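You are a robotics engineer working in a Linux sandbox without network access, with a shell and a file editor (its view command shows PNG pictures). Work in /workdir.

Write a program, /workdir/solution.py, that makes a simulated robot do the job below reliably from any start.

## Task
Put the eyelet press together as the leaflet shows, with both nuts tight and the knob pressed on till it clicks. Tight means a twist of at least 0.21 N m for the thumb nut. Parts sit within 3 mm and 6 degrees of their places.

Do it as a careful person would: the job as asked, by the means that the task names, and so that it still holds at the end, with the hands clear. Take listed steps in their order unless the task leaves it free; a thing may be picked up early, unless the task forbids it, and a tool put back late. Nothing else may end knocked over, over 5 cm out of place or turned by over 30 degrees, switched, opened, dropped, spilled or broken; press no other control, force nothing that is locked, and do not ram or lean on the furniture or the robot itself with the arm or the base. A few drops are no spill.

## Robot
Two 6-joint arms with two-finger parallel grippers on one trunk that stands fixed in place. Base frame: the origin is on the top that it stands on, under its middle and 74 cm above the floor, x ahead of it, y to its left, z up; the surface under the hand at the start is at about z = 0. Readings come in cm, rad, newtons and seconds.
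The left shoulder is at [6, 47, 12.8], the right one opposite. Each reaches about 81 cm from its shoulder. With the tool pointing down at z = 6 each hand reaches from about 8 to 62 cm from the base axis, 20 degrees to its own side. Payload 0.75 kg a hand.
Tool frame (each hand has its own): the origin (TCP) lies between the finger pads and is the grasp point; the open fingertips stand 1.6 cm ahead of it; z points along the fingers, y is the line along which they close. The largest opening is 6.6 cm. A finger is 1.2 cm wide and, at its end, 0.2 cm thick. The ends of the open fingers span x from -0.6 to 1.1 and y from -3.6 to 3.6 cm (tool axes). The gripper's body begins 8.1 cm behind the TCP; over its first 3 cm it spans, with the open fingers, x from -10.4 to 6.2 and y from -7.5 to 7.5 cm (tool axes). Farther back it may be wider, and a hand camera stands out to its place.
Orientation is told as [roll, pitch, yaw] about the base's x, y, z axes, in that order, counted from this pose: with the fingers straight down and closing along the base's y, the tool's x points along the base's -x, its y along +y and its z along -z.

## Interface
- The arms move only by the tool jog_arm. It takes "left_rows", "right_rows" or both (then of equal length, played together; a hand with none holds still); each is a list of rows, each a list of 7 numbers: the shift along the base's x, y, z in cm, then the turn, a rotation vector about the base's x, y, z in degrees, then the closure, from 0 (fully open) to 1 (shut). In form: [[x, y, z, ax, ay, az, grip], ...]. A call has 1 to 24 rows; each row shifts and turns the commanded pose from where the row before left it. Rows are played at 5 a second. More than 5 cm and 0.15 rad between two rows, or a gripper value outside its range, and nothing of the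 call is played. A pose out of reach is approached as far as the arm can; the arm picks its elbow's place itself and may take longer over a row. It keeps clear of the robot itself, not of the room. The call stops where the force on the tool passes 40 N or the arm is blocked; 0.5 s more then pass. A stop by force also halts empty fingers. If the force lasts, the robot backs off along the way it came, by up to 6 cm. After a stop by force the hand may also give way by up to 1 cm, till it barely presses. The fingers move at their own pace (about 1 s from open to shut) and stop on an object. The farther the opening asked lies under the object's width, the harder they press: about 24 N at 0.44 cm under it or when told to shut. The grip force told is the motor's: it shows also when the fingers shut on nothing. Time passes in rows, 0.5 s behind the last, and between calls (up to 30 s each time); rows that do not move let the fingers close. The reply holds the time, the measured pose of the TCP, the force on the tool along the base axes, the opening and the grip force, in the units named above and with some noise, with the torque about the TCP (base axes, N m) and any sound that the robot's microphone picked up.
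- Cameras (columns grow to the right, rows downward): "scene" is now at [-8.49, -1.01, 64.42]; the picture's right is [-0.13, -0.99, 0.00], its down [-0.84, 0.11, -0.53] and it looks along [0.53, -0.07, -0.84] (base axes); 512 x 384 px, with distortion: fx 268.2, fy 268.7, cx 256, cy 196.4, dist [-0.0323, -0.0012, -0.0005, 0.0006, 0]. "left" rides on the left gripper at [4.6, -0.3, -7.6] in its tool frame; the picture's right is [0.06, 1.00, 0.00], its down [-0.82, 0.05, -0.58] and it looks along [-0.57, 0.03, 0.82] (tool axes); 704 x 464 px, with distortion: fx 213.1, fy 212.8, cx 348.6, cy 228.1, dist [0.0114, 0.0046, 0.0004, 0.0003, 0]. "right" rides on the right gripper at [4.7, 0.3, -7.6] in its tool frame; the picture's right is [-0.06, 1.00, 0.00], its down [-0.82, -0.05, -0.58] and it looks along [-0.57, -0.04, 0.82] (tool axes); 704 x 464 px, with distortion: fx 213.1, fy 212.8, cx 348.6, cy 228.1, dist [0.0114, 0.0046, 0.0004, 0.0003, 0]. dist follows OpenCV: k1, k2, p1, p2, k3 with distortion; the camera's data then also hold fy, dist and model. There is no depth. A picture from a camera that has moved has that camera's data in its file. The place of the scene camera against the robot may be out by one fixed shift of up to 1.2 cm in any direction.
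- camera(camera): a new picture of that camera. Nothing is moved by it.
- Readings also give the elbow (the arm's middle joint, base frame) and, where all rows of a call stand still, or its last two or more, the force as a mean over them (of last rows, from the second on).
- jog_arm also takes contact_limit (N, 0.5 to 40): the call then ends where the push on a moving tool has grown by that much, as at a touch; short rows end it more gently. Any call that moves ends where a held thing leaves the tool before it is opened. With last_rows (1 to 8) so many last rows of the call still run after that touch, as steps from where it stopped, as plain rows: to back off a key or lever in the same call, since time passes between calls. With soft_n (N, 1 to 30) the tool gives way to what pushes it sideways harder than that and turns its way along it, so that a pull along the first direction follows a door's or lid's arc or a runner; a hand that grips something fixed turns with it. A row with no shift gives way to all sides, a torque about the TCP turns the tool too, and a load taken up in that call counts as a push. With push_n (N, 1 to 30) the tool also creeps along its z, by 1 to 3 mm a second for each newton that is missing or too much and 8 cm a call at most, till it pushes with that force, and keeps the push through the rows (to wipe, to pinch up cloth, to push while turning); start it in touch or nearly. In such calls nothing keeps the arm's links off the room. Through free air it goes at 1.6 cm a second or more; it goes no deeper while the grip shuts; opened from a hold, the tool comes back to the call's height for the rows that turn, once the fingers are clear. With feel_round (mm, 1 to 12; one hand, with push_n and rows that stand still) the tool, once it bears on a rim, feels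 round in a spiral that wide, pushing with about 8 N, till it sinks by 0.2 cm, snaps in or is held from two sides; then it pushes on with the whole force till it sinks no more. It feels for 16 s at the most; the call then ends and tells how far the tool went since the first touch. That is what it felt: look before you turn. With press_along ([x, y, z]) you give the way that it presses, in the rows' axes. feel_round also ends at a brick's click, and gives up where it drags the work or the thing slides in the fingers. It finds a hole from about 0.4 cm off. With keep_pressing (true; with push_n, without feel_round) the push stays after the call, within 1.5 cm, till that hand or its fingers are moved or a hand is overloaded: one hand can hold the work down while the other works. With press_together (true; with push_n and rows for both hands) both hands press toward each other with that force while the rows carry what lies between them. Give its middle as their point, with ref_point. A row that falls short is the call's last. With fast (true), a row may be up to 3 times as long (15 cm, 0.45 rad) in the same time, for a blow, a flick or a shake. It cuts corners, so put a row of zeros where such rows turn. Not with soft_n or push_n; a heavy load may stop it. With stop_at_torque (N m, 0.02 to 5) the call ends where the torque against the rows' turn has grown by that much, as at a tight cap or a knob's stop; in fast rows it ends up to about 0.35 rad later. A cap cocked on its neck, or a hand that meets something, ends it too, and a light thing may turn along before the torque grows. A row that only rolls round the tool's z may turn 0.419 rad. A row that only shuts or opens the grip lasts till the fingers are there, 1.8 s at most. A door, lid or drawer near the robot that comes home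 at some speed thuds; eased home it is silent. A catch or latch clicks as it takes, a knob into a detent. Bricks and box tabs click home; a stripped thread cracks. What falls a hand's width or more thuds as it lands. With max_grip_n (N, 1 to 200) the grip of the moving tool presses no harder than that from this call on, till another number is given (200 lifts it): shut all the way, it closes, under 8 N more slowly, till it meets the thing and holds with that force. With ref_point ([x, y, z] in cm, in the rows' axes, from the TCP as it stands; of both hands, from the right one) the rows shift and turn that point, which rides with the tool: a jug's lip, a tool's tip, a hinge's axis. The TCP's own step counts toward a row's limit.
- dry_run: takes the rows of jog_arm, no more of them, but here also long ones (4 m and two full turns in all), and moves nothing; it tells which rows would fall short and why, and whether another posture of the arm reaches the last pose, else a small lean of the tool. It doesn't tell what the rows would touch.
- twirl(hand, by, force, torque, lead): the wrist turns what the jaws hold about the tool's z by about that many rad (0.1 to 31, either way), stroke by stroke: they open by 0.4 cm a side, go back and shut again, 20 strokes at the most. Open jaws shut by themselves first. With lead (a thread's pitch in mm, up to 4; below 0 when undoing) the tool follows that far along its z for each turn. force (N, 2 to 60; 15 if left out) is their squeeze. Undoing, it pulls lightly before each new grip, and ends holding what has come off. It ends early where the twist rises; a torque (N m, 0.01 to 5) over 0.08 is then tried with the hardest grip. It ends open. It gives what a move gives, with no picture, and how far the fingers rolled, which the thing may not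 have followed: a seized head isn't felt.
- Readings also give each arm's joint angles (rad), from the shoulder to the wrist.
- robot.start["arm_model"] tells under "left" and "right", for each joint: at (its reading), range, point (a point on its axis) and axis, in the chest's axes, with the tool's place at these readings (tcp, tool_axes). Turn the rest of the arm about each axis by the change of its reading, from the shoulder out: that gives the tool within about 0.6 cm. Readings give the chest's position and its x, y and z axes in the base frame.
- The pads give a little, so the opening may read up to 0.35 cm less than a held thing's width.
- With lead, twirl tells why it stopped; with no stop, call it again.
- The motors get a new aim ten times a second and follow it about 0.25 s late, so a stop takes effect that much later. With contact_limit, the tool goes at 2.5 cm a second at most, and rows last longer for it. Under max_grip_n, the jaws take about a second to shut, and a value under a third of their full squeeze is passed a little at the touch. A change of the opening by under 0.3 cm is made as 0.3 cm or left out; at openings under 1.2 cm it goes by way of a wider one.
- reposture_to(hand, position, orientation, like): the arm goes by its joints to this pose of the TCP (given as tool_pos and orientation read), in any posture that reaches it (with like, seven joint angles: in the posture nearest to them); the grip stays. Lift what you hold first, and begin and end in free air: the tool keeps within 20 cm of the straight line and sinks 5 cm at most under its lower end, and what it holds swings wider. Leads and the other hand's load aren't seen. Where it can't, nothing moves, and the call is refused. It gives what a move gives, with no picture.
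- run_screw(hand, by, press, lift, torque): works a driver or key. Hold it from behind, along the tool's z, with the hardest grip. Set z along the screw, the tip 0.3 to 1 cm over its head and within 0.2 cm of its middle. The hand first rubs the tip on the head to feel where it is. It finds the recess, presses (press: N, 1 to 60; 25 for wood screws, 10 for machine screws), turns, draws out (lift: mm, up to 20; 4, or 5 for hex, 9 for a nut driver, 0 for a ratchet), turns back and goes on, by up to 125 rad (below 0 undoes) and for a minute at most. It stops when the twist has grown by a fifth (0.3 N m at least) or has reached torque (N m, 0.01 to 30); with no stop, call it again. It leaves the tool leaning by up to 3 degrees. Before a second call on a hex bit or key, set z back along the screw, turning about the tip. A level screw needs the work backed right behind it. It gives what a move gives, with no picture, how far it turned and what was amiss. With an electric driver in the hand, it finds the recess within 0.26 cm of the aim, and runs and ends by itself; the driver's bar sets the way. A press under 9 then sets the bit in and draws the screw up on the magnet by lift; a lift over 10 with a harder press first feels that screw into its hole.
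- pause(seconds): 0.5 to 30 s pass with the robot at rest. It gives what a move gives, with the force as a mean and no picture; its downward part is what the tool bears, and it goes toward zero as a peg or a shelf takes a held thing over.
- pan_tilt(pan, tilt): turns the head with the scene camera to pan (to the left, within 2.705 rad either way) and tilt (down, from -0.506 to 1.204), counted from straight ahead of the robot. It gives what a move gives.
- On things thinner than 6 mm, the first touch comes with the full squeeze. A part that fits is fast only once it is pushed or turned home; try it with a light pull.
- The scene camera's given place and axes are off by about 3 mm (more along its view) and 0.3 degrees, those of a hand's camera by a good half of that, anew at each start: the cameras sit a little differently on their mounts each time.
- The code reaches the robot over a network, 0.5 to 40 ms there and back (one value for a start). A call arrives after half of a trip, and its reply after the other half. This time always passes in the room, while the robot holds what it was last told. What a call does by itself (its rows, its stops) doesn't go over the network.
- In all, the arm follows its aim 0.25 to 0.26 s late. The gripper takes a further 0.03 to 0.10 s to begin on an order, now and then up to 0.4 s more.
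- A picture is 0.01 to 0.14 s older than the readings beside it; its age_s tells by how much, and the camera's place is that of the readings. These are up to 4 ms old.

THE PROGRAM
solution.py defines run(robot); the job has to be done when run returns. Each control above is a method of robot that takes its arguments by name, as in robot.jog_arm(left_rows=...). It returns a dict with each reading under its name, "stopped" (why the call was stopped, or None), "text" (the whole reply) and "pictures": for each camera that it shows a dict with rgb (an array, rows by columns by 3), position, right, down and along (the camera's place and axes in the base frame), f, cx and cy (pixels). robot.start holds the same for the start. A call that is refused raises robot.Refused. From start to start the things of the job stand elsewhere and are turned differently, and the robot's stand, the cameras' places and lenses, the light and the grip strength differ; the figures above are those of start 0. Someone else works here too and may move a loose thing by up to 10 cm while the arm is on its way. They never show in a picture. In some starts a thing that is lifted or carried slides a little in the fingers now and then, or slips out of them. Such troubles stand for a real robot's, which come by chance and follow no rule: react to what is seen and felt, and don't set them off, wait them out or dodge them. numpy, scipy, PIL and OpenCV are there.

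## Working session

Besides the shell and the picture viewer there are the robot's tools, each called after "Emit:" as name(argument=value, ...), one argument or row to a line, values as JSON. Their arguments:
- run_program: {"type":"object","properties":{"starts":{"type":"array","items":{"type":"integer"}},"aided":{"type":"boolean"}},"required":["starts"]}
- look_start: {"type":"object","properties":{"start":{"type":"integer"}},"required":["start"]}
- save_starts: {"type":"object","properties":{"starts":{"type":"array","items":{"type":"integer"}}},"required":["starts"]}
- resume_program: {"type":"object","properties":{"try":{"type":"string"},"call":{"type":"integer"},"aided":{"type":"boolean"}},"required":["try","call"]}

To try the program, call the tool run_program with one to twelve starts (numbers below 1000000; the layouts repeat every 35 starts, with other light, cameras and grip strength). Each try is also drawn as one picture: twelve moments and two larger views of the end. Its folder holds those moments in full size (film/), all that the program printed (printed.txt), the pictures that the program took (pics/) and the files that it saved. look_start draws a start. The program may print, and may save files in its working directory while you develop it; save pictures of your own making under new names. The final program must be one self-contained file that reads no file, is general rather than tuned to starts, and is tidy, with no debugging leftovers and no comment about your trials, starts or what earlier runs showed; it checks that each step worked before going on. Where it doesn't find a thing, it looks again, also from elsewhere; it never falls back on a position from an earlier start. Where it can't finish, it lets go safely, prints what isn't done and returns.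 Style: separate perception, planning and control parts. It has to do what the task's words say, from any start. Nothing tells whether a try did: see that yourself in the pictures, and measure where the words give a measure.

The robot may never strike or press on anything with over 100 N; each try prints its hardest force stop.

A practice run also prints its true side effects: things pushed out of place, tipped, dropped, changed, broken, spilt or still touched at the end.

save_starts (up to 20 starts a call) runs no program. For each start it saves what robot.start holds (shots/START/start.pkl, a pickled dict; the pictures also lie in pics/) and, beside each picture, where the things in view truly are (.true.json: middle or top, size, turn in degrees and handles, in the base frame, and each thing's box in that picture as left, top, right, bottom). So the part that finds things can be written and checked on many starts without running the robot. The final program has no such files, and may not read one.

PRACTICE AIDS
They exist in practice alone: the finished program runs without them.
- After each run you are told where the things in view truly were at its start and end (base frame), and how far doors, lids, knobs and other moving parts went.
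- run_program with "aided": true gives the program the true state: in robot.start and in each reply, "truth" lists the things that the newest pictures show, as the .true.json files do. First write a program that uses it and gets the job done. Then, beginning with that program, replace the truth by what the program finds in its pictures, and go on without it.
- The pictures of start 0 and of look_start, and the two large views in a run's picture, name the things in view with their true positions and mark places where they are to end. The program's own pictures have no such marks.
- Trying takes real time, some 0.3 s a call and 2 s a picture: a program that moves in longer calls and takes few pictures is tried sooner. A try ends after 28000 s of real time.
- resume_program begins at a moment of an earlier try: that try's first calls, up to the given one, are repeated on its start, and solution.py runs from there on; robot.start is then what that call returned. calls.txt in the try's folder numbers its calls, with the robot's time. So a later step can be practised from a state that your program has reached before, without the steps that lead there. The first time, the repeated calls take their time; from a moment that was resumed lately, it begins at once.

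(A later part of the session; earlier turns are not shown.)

```bash
cd /workdir && ls && wc -l src/* dev/* && cat src/a_geom.py src/b_parts.py
```

```text
dev
mk.py
pics
runs
shots
show.py
solution.py
src
start0
tr.sh
view
   257 src/a_geom.py
   190 src/b_parts.py
   106 src/c_robot.py
   306 src/d_vision.py
    54 src/e_world.py
   335 src/f_plan.py
   191 src/g_control.py
   228 src/h_task.py
    31 dev/aid.py
    34 dev/calib.py
     7 dev/ed.py
    66 dev/fit0.py
    72 dev/lib.py
    14 dev/mont.py
   214 dev/old_geom.py
    28 dev/shapes0.py
    17 dev/survey.py
     8 dev/survey2.py
    14 dev/t1.py
    65 dev/t10.py
    13 dev/t11.py
    21 dev/t12.py
     7 dev/t13.py
    29 dev/t14.py
    28 dev/t15.py
    12 dev/t16.py
    11 dev/t17.py
    12 dev/t18.py
    17 dev/t19.py
    16 dev/t2.py
     4 dev/t20.py
     8 dev/t21.py
     7 dev/t22.py
    10 dev/t23.py
    17 dev/t24.py
    12 dev/t25.py
    11 dev/t26.py
    10 dev/t27.py
     9 dev/t28.py
     6 dev/t29.py
    18 dev/t3.py
    15 dev/t4.py
     5 dev/t5.py
    10 dev/t6.py
     9 dev/t7.py
     6 dev/t8.py
    27 dev/t9.py
    95 dev/wrap.py
    23 dev/x1.py
    15 dev/x10.py
    13 dev/x11.py
    13 dev/x12.py
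    17 dev/x2.py
    12 dev/x3.py
    21 dev/x4.py
    20 dev/x5.py
    25 dev/x6.py
    26 dev/x7.py
    27 dev/x8.py
     3 dev/x9.py
    53 dev/x_lib.py
  2950 total
import itertools
import math
from dataclasses import dataclass, field
from functools import cached_property, lru_cache

import cv2
import numpy as np

# ======================================================================================
# Geometry. Lengths are in cm, angles in rad, poses are 4 x 4 matrices.
# ======================================================================================

EX, EY, EZ = np.eye(3)
DEG = np.pi / 180
norm = np.linalg.norm


def unit(v):
    v = np.asarray(v, float)
    return v / np.maximum(norm(v, axis=-1, keepdims=True), 1e-12)


def rot(vector):
    return cv2.Rodrigues(np.asarray(vector, float))[0]


def rotvec(matrix):
    return cv2.Rodrigues(np.ascontiguousarray(matrix[:3, :3]))[0].ravel()


def pose(position=(0, 0, 0), rotation=None):
    T = np.eye(4)
    T[:3, 3] = position
    if rotation is not None:
        T[:3, :3] = rotation
    return T


def inv(T):
    return pose(-T[:3, :3].T @ T[:3, 3], T[:3, :3].T)


def apply(T, points):
    return np.asarray(points) @ T[:3, :3].T + T[:3, 3]


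def shifted(T, shift):
    return pose(T[:3, 3] + shift, T[:3, :3])


def nudged(T, step):
    """T shifted by step[:3] and turned about its own origin by step[3:], in world axes."""
    return pose(T[:3, 3] + step[:3], rot(step[3:]) @ T[:3, :3])


def gap(A, B):
    """The step that nudges pose A to pose B."""
    return np.r_[B[:3, 3] - A[:3, 3], rotvec(B[:3, :3] @ A[:3, :3].T)]


def swing(a, b):
    """The shortest rotation that takes direction a to direction b."""
    a, b = unit(a), unit(b)
    axis = np.cross(a, b)
    if norm(axis) < 1e-9:
        axis = np.cross(a, EX if abs(a[0]) < 0.9 else EY)
    return rot(unit(axis) * angle_between(a, b))


def angle_between(a, b):
    return float(np.arccos(np.clip(unit(a) @ unit(b), -1, 1)))


def yaw_of(T):
    return float(np.arctan2(T[1, 0], T[0, 0]))


class Shape:
    """A rigid thing made of convex blocks and cylinders, with the edges that a camera sees."""

    FACES = 12

    def __init__(self, spacing=0.08):
        self.spacing = spacing
        self.blocks = np.zeros((0, self.FACES, 4))   # face normals and offsets
        self.cylinders = np.zeros((0, 5))            # middle, half length, radius
        self.edges = np.zeros((0, 14))               # point, tangent, two normals, two weights
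        self.flanks = np.zeros((0, 7))               # x, y, z, radius, normal (out, up), weight
        self.corners = np.zeros((0, 3))

    def _edge(self, points, tangent, normal_a, normal_b, outline, crease):
        n = len(points)
        columns = [np.broadcast_to(c, (n, 3)) for c in (points, tangent, normal_a, normal_b)]
        rows = np.hstack(columns + [np.broadcast_to([outline, crease], (n, 2))])
        self.edges = np.vstack([self.edges, rows])

    def _steps(self, length):
        n = max(1, int(round(length / self.spacing)))
        return (np.arange(n)[:, None] + 0.5) / n

    def line(self, a, b, normal_a, normal_b, outline=1.0, crease=1.0):
        a, b = np.asarray(a, float), np.asarray(b, float)
        self._edge(a + self._steps(norm(b - a)) * (b - a), unit(b - a), normal_a, normal_b,
                   outline, crease)
        return self

    def ring(self, centre, normal, radius, weight=1.0):
        """The rim of a hole in a flat face."""
        phi = 2 * np.pi * self._steps(2 * np.pi * radius)
        u, v, _ = swing(EZ, normal).T
        out = np.cos(phi) * u + np.sin(phi) * v
        self._edge(centre + radius * out, np.cross(normal, out), normal, normal, weight, weight)
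        return self

    def loft(self, bottom, top, weight=1.0, crease=0.5):
        """A convex block between two polygons that have equally many corners."""
        bottom, top = np.asarray(bottom, float), np.asarray(top, float)
        n, middle = len(bottom), (bottom + top).mean(0) / 2
        faces = [np.array([bottom[i - 1], bottom[i], top[i], top[i - 1]]) for i in range(n)]
        planes = []
        for face in faces + [bottom, top]:
            normal = unit(np.cross(face, np.roll(face, -1, 0)).sum(0))
            normal *= np.sign(normal @ (face.mean(0) - middle))
            planes.append(np.r_[normal, (face @ normal).max()])
        planes = np.array(planes)
        self.blocks = np.vstack([self.blocks, planes[None, np.arange(self.FACES) % (n + 2)]])
        self.corners = np.vstack([self.corners, bottom, top])
        for i in range(n):
            for a, b, other in ((bottom[i - 1], bottom[i], n), (top[i - 1], top[i], n + 1),
                                (bottom[i], top[i], (i + 1) % n)):
                self.line(a, b, planes[i, :3], planes[other, :3], weight, weight * crease)
        return self

    def box(self, x, y, z, **weights):
        plan = [(x[0], y[0]), (x[1], y[0]), (x[1], y[1]), (x[0], y[1])]
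        return self.loft([(*p, z[0]) for p in plan], [(*p, z[1]) for p in plan], **weights)

    def lathe(self, profile, at=(0, 0), weight=1.0, crease=0.5):
        """A turned solid about an upright axis; profile lists (radius, z) from the bottom up."""
        profile = np.array([(0, profile[0][1]), *profile, (0, profile[-1][1])], float)
        runs = np.diff(profile, axis=0)
        normals = unit(runs[:, ::-1] * [1, -1])
        for start, run, normal in zip(profile, runs, normals):
            if run[1] > 0:
                radius, z = start + run / 2
                row = [*at, z, run[1] / 2, radius - abs(run[0]) / 2]
                self.cylinders = np.vstack([self.cylinders, row])
                rows = [[*at, z, r, *normal, weight] for r, z in start + self._steps(norm(run)) * run]
                self.flanks = np.vstack([self.flanks, rows])
        for (radius, z), below, above in zip(profile[1:], normals, normals[1:]):
            phi = 2 * np.pi * self._steps(2 * np.pi * radius)
            out = np.cos(phi) * EX + np.sin(phi) * EY
            circle = np.r_[at, z] + radius * out
            sharp = below @ above < 0.75
            self._edge(circle, np.cross(EZ, out), below[0] * out + below[1] * EZ,
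                       above[0] * out + above[1] * EZ, weight, weight * crease * sharp)
            self.corners = np.vstack([self.corners, circle[::max(1, len(circle) // 16)]])
        return self

    def contour(self, eye):
        """Points, tangents, outward normals and weights of the edges that face the eye."""
        e = self.edges
        sight = unit(eye - e[:, :3])
        a, b = (sight * e[:, 6:9]).sum(1), (sight * e[:, 9:12]).sum(1)
        outline = (a > 0) != (b > 0)
        weight = np.where(outline, e[:, 12], e[:, 13] * (np.minimum(a, b) > 0.12))
        outward = (e[:, 6:9] + e[:, 9:12]) * outline[:, None]
        found = [np.c_[e[:, :6], outward, weight]]
        f = self.flanks
        to_eye = eye - f[:, :3]
        cosine = (f[:, 3] - f[:, 5] / f[:, 4] * to_eye[:, 2]) / (norm(to_eye[:, :2], axis=1) + 1e-9)
        f, to_eye, cosine = (v[np.abs(cosine) < 1] for v in (f, to_eye, cosine))
        for side in (-1, 1):
            phi = (np.arctan2(to_eye[:, 1], to_eye[:, 0]) + side * np.arccos(cosine))[:, None]
            out = np.cos(phi) * EX + np.sin(phi) * EY
            found.append(np.c_[f[:, :3] + f[:, 3:4] * out, f[:, 4:5] * EZ - f[:, 5:6] * out,
                               f[:, 4:5] * out + f[:, 5:6] * EZ, f[:, 6]])
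        found = np.vstack([rows[rows[:, 9] > 0] for rows in found])
        return found[:, :3], found[:, 3:6], found[:, 6:9], found[:, 9]

    def entry(self, eye, points, grow):
        """How far along each sight line from eye to a point (1 at the point) the shape begins."""
        ray = points - eye
        planes, c = self.blocks, self.cylinders
        speed = planes[..., :3] @ ray.T + 1e-12
        t = (planes[..., 3] + grow - planes[..., :3] @ eye)[..., None] / speed
        near, far = np.where(speed < 0, t, 0).max(1), np.where(speed > 0, t, np.inf).min(1)

        start, climb = eye - c[:, :3], ray[:, 2] + 1e-12
        t0, t1 = ((side * (c[:, 3:4] + grow) - start[:, 2:]) / climb for side in (-1, 1))
        a, b = (ray[:, :2] ** 2).sum(1) + 1e-12, start[:, :2] @ ray[:, :2].T
        outside = (start[:, :2] ** 2).sum(1) - (c[:, 4] + grow) ** 2
        root = np.sqrt(np.maximum(b ** 2 - a * outside[:, None], 0))
        near = np.vstack([near, np.maximum(np.minimum(t0, t1), (-b - root) / a)]).clip(0)
        far = np.vstack([far, np.minimum(np.maximum(t0, t1), (root - b) / a)])
        return np.where(near < far, near, np.inf).min(0)

    def distance(self, points):
        """A lower bound of each point's distance from the shape; below zero inside it."""
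        planes, c = self.blocks, self.cylinders
        from_blocks = (planes[..., :3] @ points.T - planes[..., 3:]).max(1)
        across = np.hypot(points[:, 0] - c[:, :1], points[:, 1] - c[:, 1:2]) - c[:, 4:]
        along = np.abs(points[:, 2] - c[:, 2:3]) - c[:, 3:4]
        from_cylinders = np.where((across > 0) & (along > 0), np.hypot(across, along),
                                  np.maximum(across, along))
        return np.vstack([from_blocks, from_cylinders]).min(0)

    @cached_property
    def middle(self):
        return (self.corners.min(0) + self.corners.max(0)) / 2

    @cached_property
    def radius(self):
        return norm(self.corners - self.middle, axis=1).max()

    @cached_property
    def skeleton(self):
        """The corners, and points along the edges and flanks, for collision checks."""
        f = self.flanks
        sides = [f[:, :3] + f[:, 3:4] * out for out in (EX, EY, -EX, -EY)]
        points = np.vstack([self.edges[:, :3], *sides])
        kept = np.unique(np.round(points / 0.8), axis=0, return_index=True)[1]
        return np.vstack([self.corners, points[kept]])


class Body:
    """A shape at a pose. Moving things keep at least berth away from it."""

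    def __init__(self, shape, at, berth=0.15):
        self.shape, self.pose, self.berth = shape, at, berth

    @property
    def middle(self):
        return apply(self.pose, self.shape.middle)

    @property
    def corners(self):
        return apply(self.pose, self.shape.corners)

    @property
    def skeleton(self):
        return apply(self.pose, self.shape.skeleton)

    def local(self, points):
        return (points - self.pose[:3, 3]) @ self.pose[:3, :3]

    def distance(self, points):
        return self.shape.distance(self.local(points))

    def hides(self, eye, points, grow):
        """Which points the body, grown by a margin, hides from the eye."""
        ray, to_middle = points - eye, self.middle - eye
        nearest = (ray @ to_middle / (ray * ray).sum(1)).clip(0, 1)
        hidden = norm(nearest[:, None] * ray - to_middle, axis=1) < self.shape.radius + grow
        if hidden.any():
            hidden[hidden] = self.shape.entry(self.local(eye), self.local(points[hidden]), grow) < 1
        return hidden


# ======================================================================================
# The kit. Each part goes in along its own -z, with its leading end at z = 0.
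# ======================================================================================

BOARD_TOP = 0.9
BOARD_X, BOARD_Y = (-11.5, 21.5), (-38, 38)
POSTS = (6.2, -6.2)
BED_TOP, SHOULDER, STUD_TOP = 2.2, 11.2, 14.8
PIVOT = 4.9


def bed_shape():
    shape = Shape(0.1).box((-5.5, 5.5), (-9.5, 9.5), (0, BED_TOP)).ring(BED_TOP * EZ, EZ, 0.65)
    for y in POSTS:
        shape.lathe([(0.7, BED_TOP), (0.7, SHOULDER - 0.06), (0.64, SHOULDER), (0.4, SHOULDER),
                     (0.4, STUD_TOP - 0.1), (0.3, STUD_TOP)], (0, y))
        shape.lathe([(0.3, BED_TOP), (0.3, BED_TOP + 1.3)], (3.8, np.sign(y) * 2.8), weight=0.3)
    label = [(x, y, BED_TOP) for x, y in ((-4.9, -4), (-3.5, -4), (-3.5, 4), (-4.9, 4))]
    for i in range(4):
        shape.line(label[i - 1], label[i], EZ, EZ)
    return shape


def board_shape():
    """The board with its die block, pegs, pin rest and cleats, in the frame of the bed."""
    shape = Shape(0.2).box(BOARD_X, BOARD_Y, (-BOARD_TOP, 0), weight=0.5)
    shape.box((1.2, 4.8), (13.5, 30.5), (0, 4.0), weight=0.3)
    for y in (16, 22, 28):
        shape.ring(np.array([3, y, 4.0]), EZ, 0.72, weight=0.5)
    for y in (17, 23):
        shape.lathe([(0.6, 0), (0.6, 2.0)], (-6, y), weight=0)
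    shape.box((3.3, 6.8), (-26.9, -25.1), (0, 2.0), weight=0)
    for side in (-1, 1):
        shape.box((-6.6, 6.6), (side * 7.5, side * 10.7), (0, 0.8), weight=0)
    return shape


def leaflet_shape():
    section = [(0, 0), (19.3, 0), (13.6, 26.5)]
    return Shape(0.3).loft(*([(x, y, z) for x, z in section] for y in (-21, 21)), crease=0)


def bar_shape(width, length, height, holes):
    shape = Shape().box((-width / 2, width / 2), (-length / 2, length / 2), (0, height))
    for y, radius in holes:
        shape.ring(y * EY + height * EZ, EZ, radius).ring(y * EY, -EZ, radius)
    return shape


def head_shape():
    shape = bar_shape(4.2, 16.4, 1.8, [(-6.2, 0.45), (0, 0.65), (6.2, 0.45)])
    for side in (-1, 1):
        shape.box((side * 1.3, side * 2.1), (-1.6, 1.6), (1.8, 6.2))
        shape.ring(side * 2.1 * EX + PIVOT * EZ, side * EX, 0.45)
        shape.ring(side * 1.3 * EX + PIVOT * EZ, -side * EX, 0.45)
    return shape


def lever_shape():
    half = [(1.1, 0), (1.69, 0.48), (2.0, 1.5), (1.69, 2.68), (1.1, 3.1)]
    section = half + [(-y, z) for y, z in reversed(half)]
    shape = Shape().loft(*([(x, y, z) for y, z in section] for x in (-1.24, 1.24)))
    shape.lathe([(0.65, 3.1), (0.65, 7.92), (0.57, 8.0), (0.4, 8.0), (0.4, 9.1), (0.3, 9.2)])
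    for side in (-1, 1):
        shape.ring(side * 1.24 * EX + 1.5 * EZ, side * EX, 0.47)
    return shape


def turned_shape(profile, top_hole=0.0, bottom_hole=0.0):
    shape = Shape(0.06).lathe(profile)
    if top_hole:
        shape.ring(profile[-1][1] * EZ, EZ, top_hole)
    if bottom_hole:
        shape.ring(np.zeros(3), -EZ, bottom_hole)
    return shape


def tipped(degrees, about=EY):
    return rot(about * degrees * DEG)


def turns(count, either_way_up=False):
    """The rotations about its middle that leave a part as it was."""
    spins = [rot(EZ * 2 * np.pi * i / count) for i in range(count)]
    return spins + [spin @ tipped(180) for spin in spins if either_way_up]


@dataclass(eq=False)
class Kind:
    name: str
    shape: Shape
    colours: tuple
    turns: list     # its symmetries
    rests: list     # the ways in which it can lie on a flat surface, upright first
    holds: list     # where the pads may take it: height on its axis, closing direction, width

    @property
    def is_round(self):
        return len(self.turns) > 4

    @cached_property
    def symmetries(self):
        return [pose(self.shape.middle - R @ self.shape.middle, R) for R in self.turns]


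UPRIGHT, LYING, INVERTED = tipped(0), tipped(90), tipped(180)

EDGE_GUIDE = Kind(
    "edge guide", bar_shape(1.4, 8.4, 1.8, [(-2.8, 0.35), (2.8, 0.35)]), ("cream",),
    turns(2, True), [UPRIGHT, LYING, tipped(90, EX)], [(0.9, EX, 1.4), (0.9, EZ, 1.8)])
BOTTOM_DIE = Kind(
    "bottom die",
    turned_shape([(0.5, 0), (0.6, 0.1), (0.6, 1.4), (1.4, 1.4), (1.4, 2.9), (1.3, 3.0),
                  (0.5, 3.0), (0.3, 3.4)]),
    ("brass",), turns(24), [UPRIGHT, LYING, tipped(31), tipped(158)], [(2.2, EY, 2.8)])
SPRING = Kind(
    "return spring", turned_shape([(1.0, 0), (1.12, 0.1), (1.12, 4.5), (1.0, 4.6)], 0.88, 0.88),
    ("grey",), turns(24, True), [UPRIGHT, LYING], [(3.3, EY, 2.3)])
RAM = Kind(
    "ram bar", bar_shape(3.2, 16.4, 1.6, [(-6.2, 0.75), (0, 0.65), (6.2, 0.75)]), ("orange",),
    turns(2, True), [UPRIGHT, LYING, tipped(90, EX)], [(0.8, EX, 3.2), (0.8, EZ, 1.6)])
TOP_DIE = Kind(
    "top die", turned_shape([(0.5, 0), (0.6, 0.1), (0.6, 3.4), (1.2, 3.4), (1.2, 4.5), (1.1, 4.6)]),
    ("grey",), turns(24), [UPRIGHT, tipped(80), INVERTED], [(4.1, EY, 2.4)])
HEAD = Kind(
    "press head", head_shape(), ("blue",), turns(2), [UPRIGHT, LYING, INVERTED, tipped(146, EX)],
    [(4.0, EX, 4.2)])
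NUT = Kind(
    "thumb nut", turned_shape([(0.85, 0), (0.85, 0.4), (1.4, 0.4), (1.4, 1.5)], 0.43, 0.43),
    ("brass",), turns(24), [UPRIGHT, tipped(20), tipped(45), LYING, INVERTED], [(0.95, EY, 2.8)])
PLUNGER = Kind(
    "plunger",
    turned_shape([(0.5, 0), (0.6, 0.1), (0.6, 3.85), (1.05, 3.85), (1.05, 4.9), (0.95, 5.0)]),
    ("grey",), turns(24), [UPRIGHT, tipped(83), INVERTED], [(4.5, EY, 2.1)])
LEVER = Kind(
    "cam lever", lever_shape(), ("grey",), turns(2), [UPRIGHT, LYING, tipped(103, EX)],
    [(5.6, rot(EZ * a * DEG) @ EX, 1.3) for a in range(0, 180, 30)])
PIN = Kind(
    "pivot pin",
    turned_shape([(0.3, 0), (0.4, 0.1), (0.4, 4.7), (0.8, 4.7), (0.8, 6.42), (0.72, 6.5)]),
    ("brass", "grey"), turns(24), [tipped(117), tipped(88)], [(5.65, EY, 1.6)])
KNOB = Kind(
    "lever knob",
    turned_shape([(1.1, 0), (1.1, 1.3), (1.5, 1.8), (1.5, 3.0), (1.15, 3.6)], bottom_hole=0.43),
    ("red",), turns(24), [UPRIGHT, LYING, INVERTED], [(2.4, EY, 3.0)])


class Part(Body):
    """One part of the kit. Its pose is None while its place is not known."""

    def __init__(self, kind, at=None):
        super().__init__(kind.shape, at, berth=0.35)
        self.kind = kind

    def nearest_twin(self, at, target):
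        """The pose that looks like at and is turned most nearly like target."""
        twin = max((at @ S for S in self.kind.symmetries),
                   key=lambda T: np.trace(T[:3, :3].T @ target[:3, :3]))
        if self.kind.is_round:
            twin[:3, :3] = swing(target[:3, 2], twin[:3, 2]) @ target[:3, :3]
        return twin


@dataclass(eq=False)
class Step:
    """One step of the leaflet."""

    kind: Kind
    seat: np.ndarray        # the part's place, in the frame of the bed
    gates: tuple            # how far short of its place it has to thread into or onto something
    drop: float = 0.0       # how far short of its place it may be let go, to slide home by itself
    host: Kind = None       # the part whose hole or rod takes it, where that is not the bed
    snug: float = 0.0       # how far short of its place it rests till it is turned or pressed home


LEAFLET = [
    Step(EDGE_GUIDE, pose([3.8, 0, BED_TOP]), (1.3,)),
    Step(BOTTOM_DIE, pose([0, 0, 0.8]), (1.4,)),
    *(Step(SPRING, pose([0, y, BED_TOP]), (12.6, 9.0), 3.0) for y in POSTS),
    Step(RAM, pose([0, 0, 6.8]), (8.0, 4.4)),
    Step(TOP_DIE, pose([0, 0, 5.0]), (3.4,), 1.0, RAM),
    Step(HEAD, pose([0, 0, SHOULDER]), (3.6,)),
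    *(Step(NUT, pose([0, y, 13.0]), (1.8,), 1.0, snug=0.75) for y in POSTS),
    Step(PLUNGER, pose([0, 0, 9.6]), (3.4,), 2.8, HEAD),
    Step(LEVER, pose([0, 0, 14.6]), (2.8,), 0.0, HEAD),
    Step(PIN, pose([2.6, 0, SHOULDER + PIVOT], tipped(-90)), (4.7,), 0.0, HEAD),
    Step(KNOB, pose([0, 0, 22.6]), (1.2,), 0.3, LEVER, 0.3),
]
```

```bash
cd /workdir && cat src/c_robot.py src/d_vision.py
```

```text
# ======================================================================================
# The robot: kinematics and bulk of an arm.
# ======================================================================================

FULL_OPENING = 6.6
FINGERTIP = 1.6
POINTING_DOWN = np.diag([-1.0, 1.0, -1.0])


@lru_cache(maxsize=None)
def finger_shape(side):
    def section(x0, x1, inner, thickness, z):
        y0, y1 = side * inner, side * (inner + thickness)
        return [(x0, y0, z), (x1, y0, z), (x1, y1, z), (x0, y1, z)]

    tip, root = section(-0.2, 0.805, 0.014, 0.17, 1.617), section(-2.2, 1.936, 0.566, 2.057, -4)
    knuckle, slide = section(-2.8, 3.2, 0.7, 2.1, -5.6), section(-2.8, 2.8, 0.7, 2.1, -8.1)
    return (Shape(0.1).loft(tip, root, crease=0).loft(root, knuckle, weight=0)
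            .loft(knuckle, slide, weight=0))


def fingers_at(tool, opening):
    return [Body(finger_shape(side), tool @ pose(side * opening / 2 * EY), 1.2) for side in (-1, 1)]


GRIPPER = (Shape(0.8).box((-2.3, 2.1), (-7.5, 7.5), (-11, -8.1)).box((-2.3, 2.1), (-4, 4), (-9, -7.3))
           .box((2, 6.2), (-0.9, 0.9), (-9.8, -7.6)).box((-10.6, -6), (-2.2, 2.2), (-13.7, -9))
           .box((-6, -3), (-1.5, 1.5), (-12.5, -10.3)).box((-3.6, 2.4), (-2.8, 2.8), (-22, -11)))
FOREARM = Shape(0.8).box((-2, 32), (-3.5, 3.5), (-3, 3)).box((-4, 4), (-5.5, 5.5), (-3, 3))
UPPER_ARM = Shape(0.8).box((-2.5, 2.5), (-3, 3), (0, 33)).box((-3, 3), (-5.5, 5.5), (-5, 6))
ARM_BASE = (Shape(0.8).lathe([(10.5, 0), (10.5, 1.2), (7, 1.2), (7, 8)])
            .box((-20, -6), (-6, 6), (0, 5)))
MAST = Body(Shape(0.8).lathe([(6, 0), (6, 8), (3.5, 8), (3.5, 50)]), pose(), 1.5)
TABLE = Body(Shape(50).box((-15, 75), (-90, 90), (-3, 0)), pose())


class Linkage:
    """The six joints of one arm, in the posture with the elbow up and the wrist bent down."""

    UPPER, BEND, FORE, HAND = 30.585, 0.196, 30.0, 19.98
    LOWEST = np.array([-3.0, -1.7, 0.5, -2.9, 0.2, -2.95])
    HIGHEST = np.array([3.0, 1.17, 2.95, 2.9, 2.14, 2.95])
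    FLANGE = rot(EY * np.pi / 2)
    SOFTNESS = np.array([6.5, 7, 6, 22, 10, 55]) * 1e-5     # rad per N cm

    def __init__(self, side):
        self.shoulder = np.array([6, 47 * side, 12.8])

    def frames(self, q):
        """The poses of upper arm, forearm and tool."""
        waist = rot(EZ * q[0])
        upper = pose(self.shoulder, waist @ rot(EY * q[1]))
        elbow = apply(upper, self.UPPER * np.array([math.sin(self.BEND), 0, math.cos(self.BEND)]))
        fore = pose(elbow, waist @ rot(EY * (q[1] + q[2] - np.pi / 2)))
        hand = fore[:3, :3] @ rot(EX * q[3]) @ rot(EY * q[4]) @ rot(EX * q[5])
        tcp = apply(fore, self.FORE * EX) + self.HAND * hand[:, 0]
        return upper, fore, pose(tcp, hand @ self.FLANGE)

    def tool(self, q):
        return self.frames(q)[2]

    def joints(self, tool):
        """The joint angles for a tool pose; the elbow is straight where it is out of reach."""
        x, y, z = tool[:3, 3] - self.HAND * tool[:3, 2] - self.shoulder
        waist, out = math.atan2(y, x), math.hypot(x, y)
        a, b = self.UPPER, self.FORE
        c = min(max(math.hypot(out, z), 1.0), a + b - 1e-6)
        lift = math.atan2(out, z) - math.acos((a * a + c * c - b * b) / (2 * a * c)) - self.BEND
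        elbow = np.pi - math.acos((a * a + b * b - c * c) / (2 * a * b)) + self.BEND
        fore = rot(EZ * waist) @ rot(EY * (lift + elbow - np.pi / 2))
        m = fore.T @ tool[:3, :3] @ self.FLANGE.T
        return np.array([waist, lift, elbow, math.atan2(m[1, 0], -m[2, 0]),
                         math.atan2(math.hypot(m[1, 0], m[2, 0]), m[0, 0]),
                         math.atan2(m[0, 1], m[0, 2])])

    def jacobian(self, q):
        here = self.tool(q)
        return np.array([gap(here, self.tool(q + 1e-3 * e)) / 1e-3 for e in np.eye(6)]).T

    def slack(self, q):
        """How far the joints trail their commands when they turn down and when they turn up."""
        def height(q):
            _, fore, tool = self.frames(q)
            return fore[2, 3] / 30 + 0.78 * fore[2, 0] + 0.19 * tool[2, 2]

        weight = (np.array([height(q + 1e-3 * e) for e in np.eye(6)]) - height(q)) / 1e-3
        sag = weight * [0, 14.2, 12.3, 46, 19.8, 0]
        friction = [5.9, 2.1, 5.6, 1.4, 2.0, 4.8] + np.abs(sag) * [0, 0.49, 0.27, 0.3, 0, 0]
        return np.array([sag - friction, sag + friction]) / 1000

    def strain(self, tool):
        """How awkward a tool pose is: near zero when easy, infinite when out of range."""
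        q = self.joints(tool)
        room = np.minimum(q - self.LOWEST, self.HIGHEST - q)
        if room.min() < 0:
            return np.inf
        return 3 * ((1 - room / 0.5).clip(0) ** 2).sum() + 0.3 * q[3] ** 2 + 0.06 * q[5] ** 2

    def bodies(self, tool, opening):
        """Both fingers, the gripper, the forearm, the upper arm and the base."""
        upper, fore, _ = self.frames(self.joints(tool))
        return fingers_at(tool, opening) + [
            Body(GRIPPER, tool, 1.5), Body(FOREARM, fore, 1.5), Body(UPPER_ARM, upper, 1.0),
            Body(ARM_BASE, pose(self.shoulder * [1, 1, 0]), 0.3)]


# ======================================================================================
# Perception, first half: fitting known shapes to the edges in pictures.
# ======================================================================================

def spread(shift, turn):
    """The covariance of a pose, from its standard deviations in cm and degrees."""
    return np.diag(np.r_[np.broadcast_to(shift, 3), np.broadcast_to(turn, 3) * DEG] ** 2)


def spread_in(frame, at, shift, turn):
    """The covariance of a pose that may shift along the axes of a frame and turn about them."""
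    effect = np.kron(np.eye(2), frame[:3, :3])
    effect[:3, 3:] = np.cross(frame[:3, :3].T, at[:3, 3] - frame[:3, 3]).T
    return effect @ spread(shift, turn) @ effect.T


def camera_pose(picture):
    u, _, v = np.linalg.svd(np.c_[picture["right"], picture["down"], picture["along"]])
    return pose(picture["position"], u @ v)


class View:
    """One picture. Its camera sits at mount on a carrier, whose pose can be refined."""

    DIRECTIONS = 8

    def __init__(self, picture, carrier, mount, blinds):
        self.picture, self.pose, self.mount = picture, carrier, mount
        self.blinds = blinds    # the parts of the robot that may be in the way
        self.focal = np.array([picture["f"], picture.get("fy", picture["f"])])
        self.centre = np.array([picture["cx"], picture["cy"]]) - 0.5
        self.dist = np.asarray(picture.get("dist", np.zeros(5)), float)
        self.rgb = np.asarray(picture["rgb"])
        self.size = np.array(self.rgb.shape[1::-1])

    @property
    def camera(self):
        return self.pose @ self.mount

    @property
    def eye(self):
        return self.camera[:3, 3]

    @cached_property
    def image(self):
        return cv2.GaussianBlur(self.rgb.astype(np.float32), (0, 0), 0.6)

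    @cached_property
    def edge_distance(self):
        """For each direction of edge, every pixel's distance from one, in quarter pixels."""
        soft = cv2.GaussianBlur(np.sqrt(self.image + 10) * 16, (0, 0), 0.6)
        dx, dy = (cv2.Sobel(soft, -1, *order) for order in ((1, 0), (0, 1)))
        edges = cv2.Canny((8 * dx).astype(np.int16), (8 * dy).astype(np.int16), 110, 220,
                          L2gradient=True) > 0
        doubled = np.arctan2(2 * (dx * dy)[edges].sum(1), (dx * dx - dy * dy)[edges].sum(1))
        maps = []
        for i in range(self.DIRECTIONS):
            free = np.ones(edges.shape, np.uint8)
            free[edges] = np.cos(doubled - 2 * np.pi * i / self.DIRECTIONS) < 0.55
            maps.append(cv2.distanceTransform(free, cv2.DIST_L2, 3))
        return (4 * np.array(maps).clip(0, 63)).astype(np.uint8)

    def stripes(self, body):
        """A copy of the view that is bright where stripes run across the body's axis."""
        a, b = self.project(body.middle + np.outer([-0.4, 0.4], body.pose[:3, 2]))
        half = np.rint((b - a).clip(-40, 40) / 2).astype(int)
        size = np.abs(half).max() + 1
        kernel = np.zeros((2 * size + 1,) * 2, np.uint8)
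        cv2.line(kernel, (size - half).tolist(), (size + half).tolist(), 1)
        grey = self.rgb.mean(2, dtype=np.float32)
        light, dark = (cv2.morphologyEx(grey, way, kernel) for way in (cv2.MORPH_CLOSE, cv2.MORPH_OPEN))
        depth = cv2.GaussianBlur(80 * np.tanh(3 * (light - dark) / (light + 20)), (0, 0), 0.8)
        return View({**self.picture, "rgb": np.dstack([depth] * 3)}, self.pose, self.mount, self.blinds)

    def project(self, points):
        """Pixels of world points; far outside the picture for points behind the camera."""
        local = apply(inv(self.camera), points)
        flat = local[..., :2] / np.maximum(local[..., 2:], 1e-3)
        r2 = np.minimum((flat ** 2).sum(-1, keepdims=True), 6)
        k1, k2, p1, p2, _ = self.dist
        skew = 2 * flat.clip(-3, 3) @ [[p2], [p1]]
        return (flat * (1 + k1 * r2 + k2 * r2 ** 2 + skew) + r2 * [p2, p1]) * self.focal + self.centre

    def slopes(self, points):
        """How each point's pixel changes as the point moves: n x 2 x 3."""
        camera = self.camera
        local = apply(inv(camera), points)[:, :, None]
        axes = camera[:3, :3].T
        return self.focal[:, None] * (axes[:2] - local[:, :2] / local[:, 2:] * axes[2]) / local[:, 2:]

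    def on_level(self, pixel, z):
        """The point at height z that a pixel shows."""
        bent = (np.asarray(pixel, float) - self.centre) / self.focal
        flat = cv2.undistortPoints(bent.reshape(1, 1, 2), np.eye(3), self.dist).ravel()
        ray = self.camera[:3, :3] @ np.r_[flat, 1]
        return self.eye + ray * (z - self.eye[2]) / min(ray[2], -1e-3)

    def shows(self, points, scenery):
        """Which points lie in the picture with nothing known in front of them."""
        pixels, eye = self.project(points), self.eye
        seen = ((pixels > 3) & (pixels < self.size - 4)).all(1)
        for bodies, grow in ((self.blinds[:2], 0.08), (self.blinds[2:], 0.5), (scenery, -0.02)):
            for body in bodies:
                if seen.any():
                    seen[seen] = ~body.hides(eye, points[seen], grow)
        return seen

    def find_edges(self, pixels, normals, reach):
        """The offset of the likeliest edge along each normal, and how distinct it is (0 to 1)."""
        steps = np.arange(-reach - 1, reach + 1.01, 0.5)
        at = (pixels[:, None] + normals[:, None] * steps[:, None]).astype(np.float32)
        profile = cv2.remap(self.image, at[..., 0], at[..., 1], cv2.INTER_CUBIC,
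                            borderMode=cv2.BORDER_REPLICATE)
        contrast = norm(profile[:, 2:] - profile[:, :-2], axis=2)
        before, here, after = contrast[:, :-2], contrast[:, 1:-1], contrast[:, 2:]
        steps = steps[2:-2]
        merit = ((here > before) & (here >= after)) * np.sqrt(here) * np.exp(-(steps / reach) ** 2)
        best = np.arange(len(pixels)), merit.argmax(1)
        bend = np.minimum(before[best] - 2 * here[best] + after[best], -1e-6)
        offset = steps[best[1]] + (0.25 * (before[best] - after[best]) / bend).clip(-0.5, 0.5)
        return offset, ((here[best] - 3) / 12).clip(0, 1) * (merit[best] > 0)


class Outline:
    """The edges of some bodies that one view shows, kept in the frame of the first body."""

    MOST_WEIGHT = 60    # keeps a near view from drowning a far one

    def __init__(self, view, bodies, scenery, step=3.0):
        self.view, self.anchor = view, bodies[0]
        found = []
        for body in bodies:
            points, tangents, outward, weights = body.shape.contour(body.local(view.eye))
            R = body.pose[:3, :3]
            found.append(np.c_[apply(body.pose, points), body.shape.spacing * tangents @ R.T,
                               outward @ R.T, weights])
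        found = np.vstack(found)
        length = norm(view.project(found[:, :3] + found[:, 3:6]) - view.project(found[:, :3]), axis=1)
        found = found[np.diff(np.floor(np.cumsum(np.minimum(length / step, 1))), prepend=0) > 0]
        others = [body for body in scenery if body not in bodies]
        found = found[view.shows(found[:, :3], [*bodies, *others])]
        R = self.anchor.pose[:3, :3]
        self.points, self.tangents = self.anchor.local(found[:, :3]), found[:, 3:6] @ R
        self.outward = found[:, 6:9] @ R
        self.weights = found[:, 9] / (1 + found[:, 9].sum() / self.MOST_WEIGHT)

    def __len__(self):
        return len(self.points)

    def in_picture(self, pivot=np.zeros(3)):
        """Pixels, normals, and the pixels' motion (n x 2 x 6) as the bodies move about a pivot."""
        points = apply(self.anchor.pose, self.points)
        slopes = self.view.slopes(points)
        along = np.einsum("nij,nj->ni", slopes, self.tangents @ self.anchor.pose[:3, :3].T)
        motion = np.concatenate([slopes, np.cross((points - pivot)[:, None], slopes)], axis=2)
        return self.view.project(points), unit(along[:, ::-1] * [1, -1]), motion

    def sides(self, across):
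        """Whether each normal points out of the bodies (1), into them (-1), or along a face (0)."""
        return np.sign((across[:, :3] @ self.anchor.pose[:3, :3] * self.outward).sum(1))

    def support(self):
        """The weight of the edges that the picture bears out, and that of all of them."""
        offset, distinct = self.view.find_edges(*self.in_picture()[:2], 2.0)
        return np.array([self.weights @ (distinct * np.exp(-offset ** 2 / 2)), self.weights.sum()])


class Alignment:
    """Moves one thing, a view or a body, till the bodies' edges lie on those in the pictures."""

    NOISE, STOUTNESS = 0.5, 0.5     # pixels

    def __init__(self, mover, views, bodies, scenery, covariance, step=3.0):
        self.mover, self.start, self.covariance = mover, mover.pose, covariance
        self.views, self.bodies, self.scenery, self.step = views, bodies, scenery, step
        self.sign = -1 if isinstance(mover, View) else 1
        self.information = np.zeros((6, 6))
        self.outlines = self._trace()

    def _trace(self):
        outlines = (Outline(view, self.bodies, self.scenery, self.step) for view in self.views)
        return [outline for outline in outlines if len(outline) > 3]

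    def search(self, tries=600):
        """A wide search among random poses that narrows round the better ones."""
        if not self.outlines:
            return self
        root = np.linalg.cholesky(self.covariance)
        groups = []
        for outline in self.outlines:
            stride = 1 + len(outline) * len(self.outlines) // 220
            pixels, normals, motion = (v[::stride] for v in outline.in_picture(self.start[:3, 3]))
            direction = np.arctan2(normals[:, 1], normals[:, 0]) / np.pi * View.DIRECTIONS
            groups.append((outline.view, pixels, np.rint(direction).astype(int) % View.DIRECTIONS,
                           self.sign * motion @ root, stride * outline.weights[::stride]))
        total = sum(group[4].sum() for group in groups) + 5
        stiffness = sum(np.einsum("n,nij,nik->jk", g[4], g[3], g[3]) for g in groups) / total

        def merit(steps, blur):
            nearness = 1 / (1 + (np.arange(256, dtype=np.float32) / 4 / blur) ** 2)
            value = -0.003 * (steps ** 2).sum(1)
            for view, pixels, direction, motion, weights in groups:
                at = (pixels[:, :, None] + 0.5 + motion @ steps.T).astype(int)
                x, y = (at[:, i].clip(0, view.size[i] - 1) for i in range(2))
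                value += weights @ nearness[view.edge_distance[direction[:, None], y, x]] / total
            return value

        random = np.random.default_rng(0)
        pool = np.zeros((1, 6))
        for stride_px, blur, kept in ((1e3, 4, 60), (5, 3, 40), (3, 2, 25), (2, 1.5, 12), (1, 1, 1)):
            mutation = np.linalg.cholesky(np.linalg.inv(np.eye(6) + stiffness / stride_px ** 2))
            offspring = random.choice(pool, tries) + random.normal(size=(tries, 6)) @ mutation.T
            pool = np.vstack([pool, offspring])
            pool = pool[np.argsort(-merit(pool, blur))[:kept]]
        self.mover.pose = nudged(self.start, root @ pool[0])
        self.outlines = self._trace()
        return self

    def refine(self, reaches=(3, 2, 1.5)):
        """Robust least squares on edges found to a fraction of a pixel.

        In each view the bodies may look a little stouter or slimmer than they are.
        """
        count = len(self.outlines)
        prior = np.eye(6 + count) / self.STOUTNESS ** 2
        prior[:6, :6] = np.linalg.inv(self.covariance)
        for reach in reaches if self.outlines else ():
            rows = []
            for outline, own in zip(self.outlines, np.eye(count)):
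                pixels, normals, motion = outline.in_picture(self.mover.pose[:3, 3])
                offset, distinct = outline.view.find_edges(pixels, normals, reach)
                across = np.einsum("ni,nij->nj", normals, motion)
                rows.append(np.c_[self.sign * across, np.outer(outline.sides(across), own), offset,
                                  distinct * outline.weights / self.NOISE ** 2])
            rows = np.vstack(rows)
            J, offset, step = rows[:, :-2], rows[:, -2], np.zeros(6 + count)
            pull = prior[:, :6] @ gap(self.mover.pose, self.start)
            for _ in range(4):
                weights = rows[:, -1] / (1 + ((offset - J @ step) / (0.5 * reach)) ** 2) ** 2
                information = J.T @ (J * weights[:, None])
                step = np.linalg.solve(information + prior, J.T @ (weights * offset) + pull)
            self.mover.pose, self.information = nudged(self.mover.pose, step[:6]), information[:6, :6]
        return self

    @property
    def agreement(self):
        """The share of the edges that the pictures bear out."""
        borne, total = sum((outline.support() for outline in self.outlines), np.array([0, 3.0]))
        return borne / total


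class Deviation:
    """How a hand's true pose differs from its readings, learnt from the hand's pictures.

    The state holds an offset for each joint, a shift of the whole arm against the bed, and a
    remainder that holds near the present pose only.
    """

    REMAINDER = spread(0.1, 0.2)

    def __init__(self, linkage):
        self.linkage = linkage
        self.state = np.zeros(15)
        self.covariance = np.diag(np.r_[DEG * np.array([0.8, 0.8, 0.8, 2, 2, 3]), 0.7, 0.7, 0.2,
                                        np.zeros(6)] ** 2)
        self.covariance[9:, 9:] = self.REMAINDER

    @property
    def _nudge(self):
        return self.state[9:] + np.r_[self.state[6:9], 0, 0, 0]

    def true_pose(self, q):
        return nudged(self.linkage.tool(q + self.state[:6]), self._nudge)

    def joints_for(self, true_pose):
        return self.linkage.joints(nudged(true_pose, -self._nudge)) - self.state[:6]

    def travel(self, turned):
        """Let the remainder fade as the joints turn."""
        kept = np.r_[np.ones(9), np.full(6, math.exp(-turned / 0.5))]
        self.state *= kept
        self.covariance *= np.outer(kept, kept)
        self.covariance[9:, 9:] += (1 - kept[-1] ** 2) * self.REMAINDER

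    def allow_slide(self, distance):
        """Allow for the board having slid on the table."""
        self.covariance[[0, 6, 7], [0, 6, 7]] += (distance * np.array([0.01, 1, 1])) ** 2

    def _effect(self, q):
        return np.hstack([self.linkage.jacobian(q + self.state[:6]), np.eye(6)[:, :3], np.eye(6)])

    def doubt(self, q):
        """The covariance of the true pose."""
        effect = self._effect(q)
        return effect @ self.covariance @ effect.T

    def learn(self, q, seen_pose, information):
        doubt = self.doubt(q)
        gain = self.covariance @ self._effect(q).T @ np.linalg.inv(doubt)
        for _ in range(3):
            self.state += gain @ gap(self.true_pose(q), seen_pose)
        left = np.linalg.inv(np.linalg.inv(doubt) + information)
        self.covariance -= gain @ (doubt - left) @ gain.T
        self.covariance[9:, 9:] += spread(0.03, 0.06)
```

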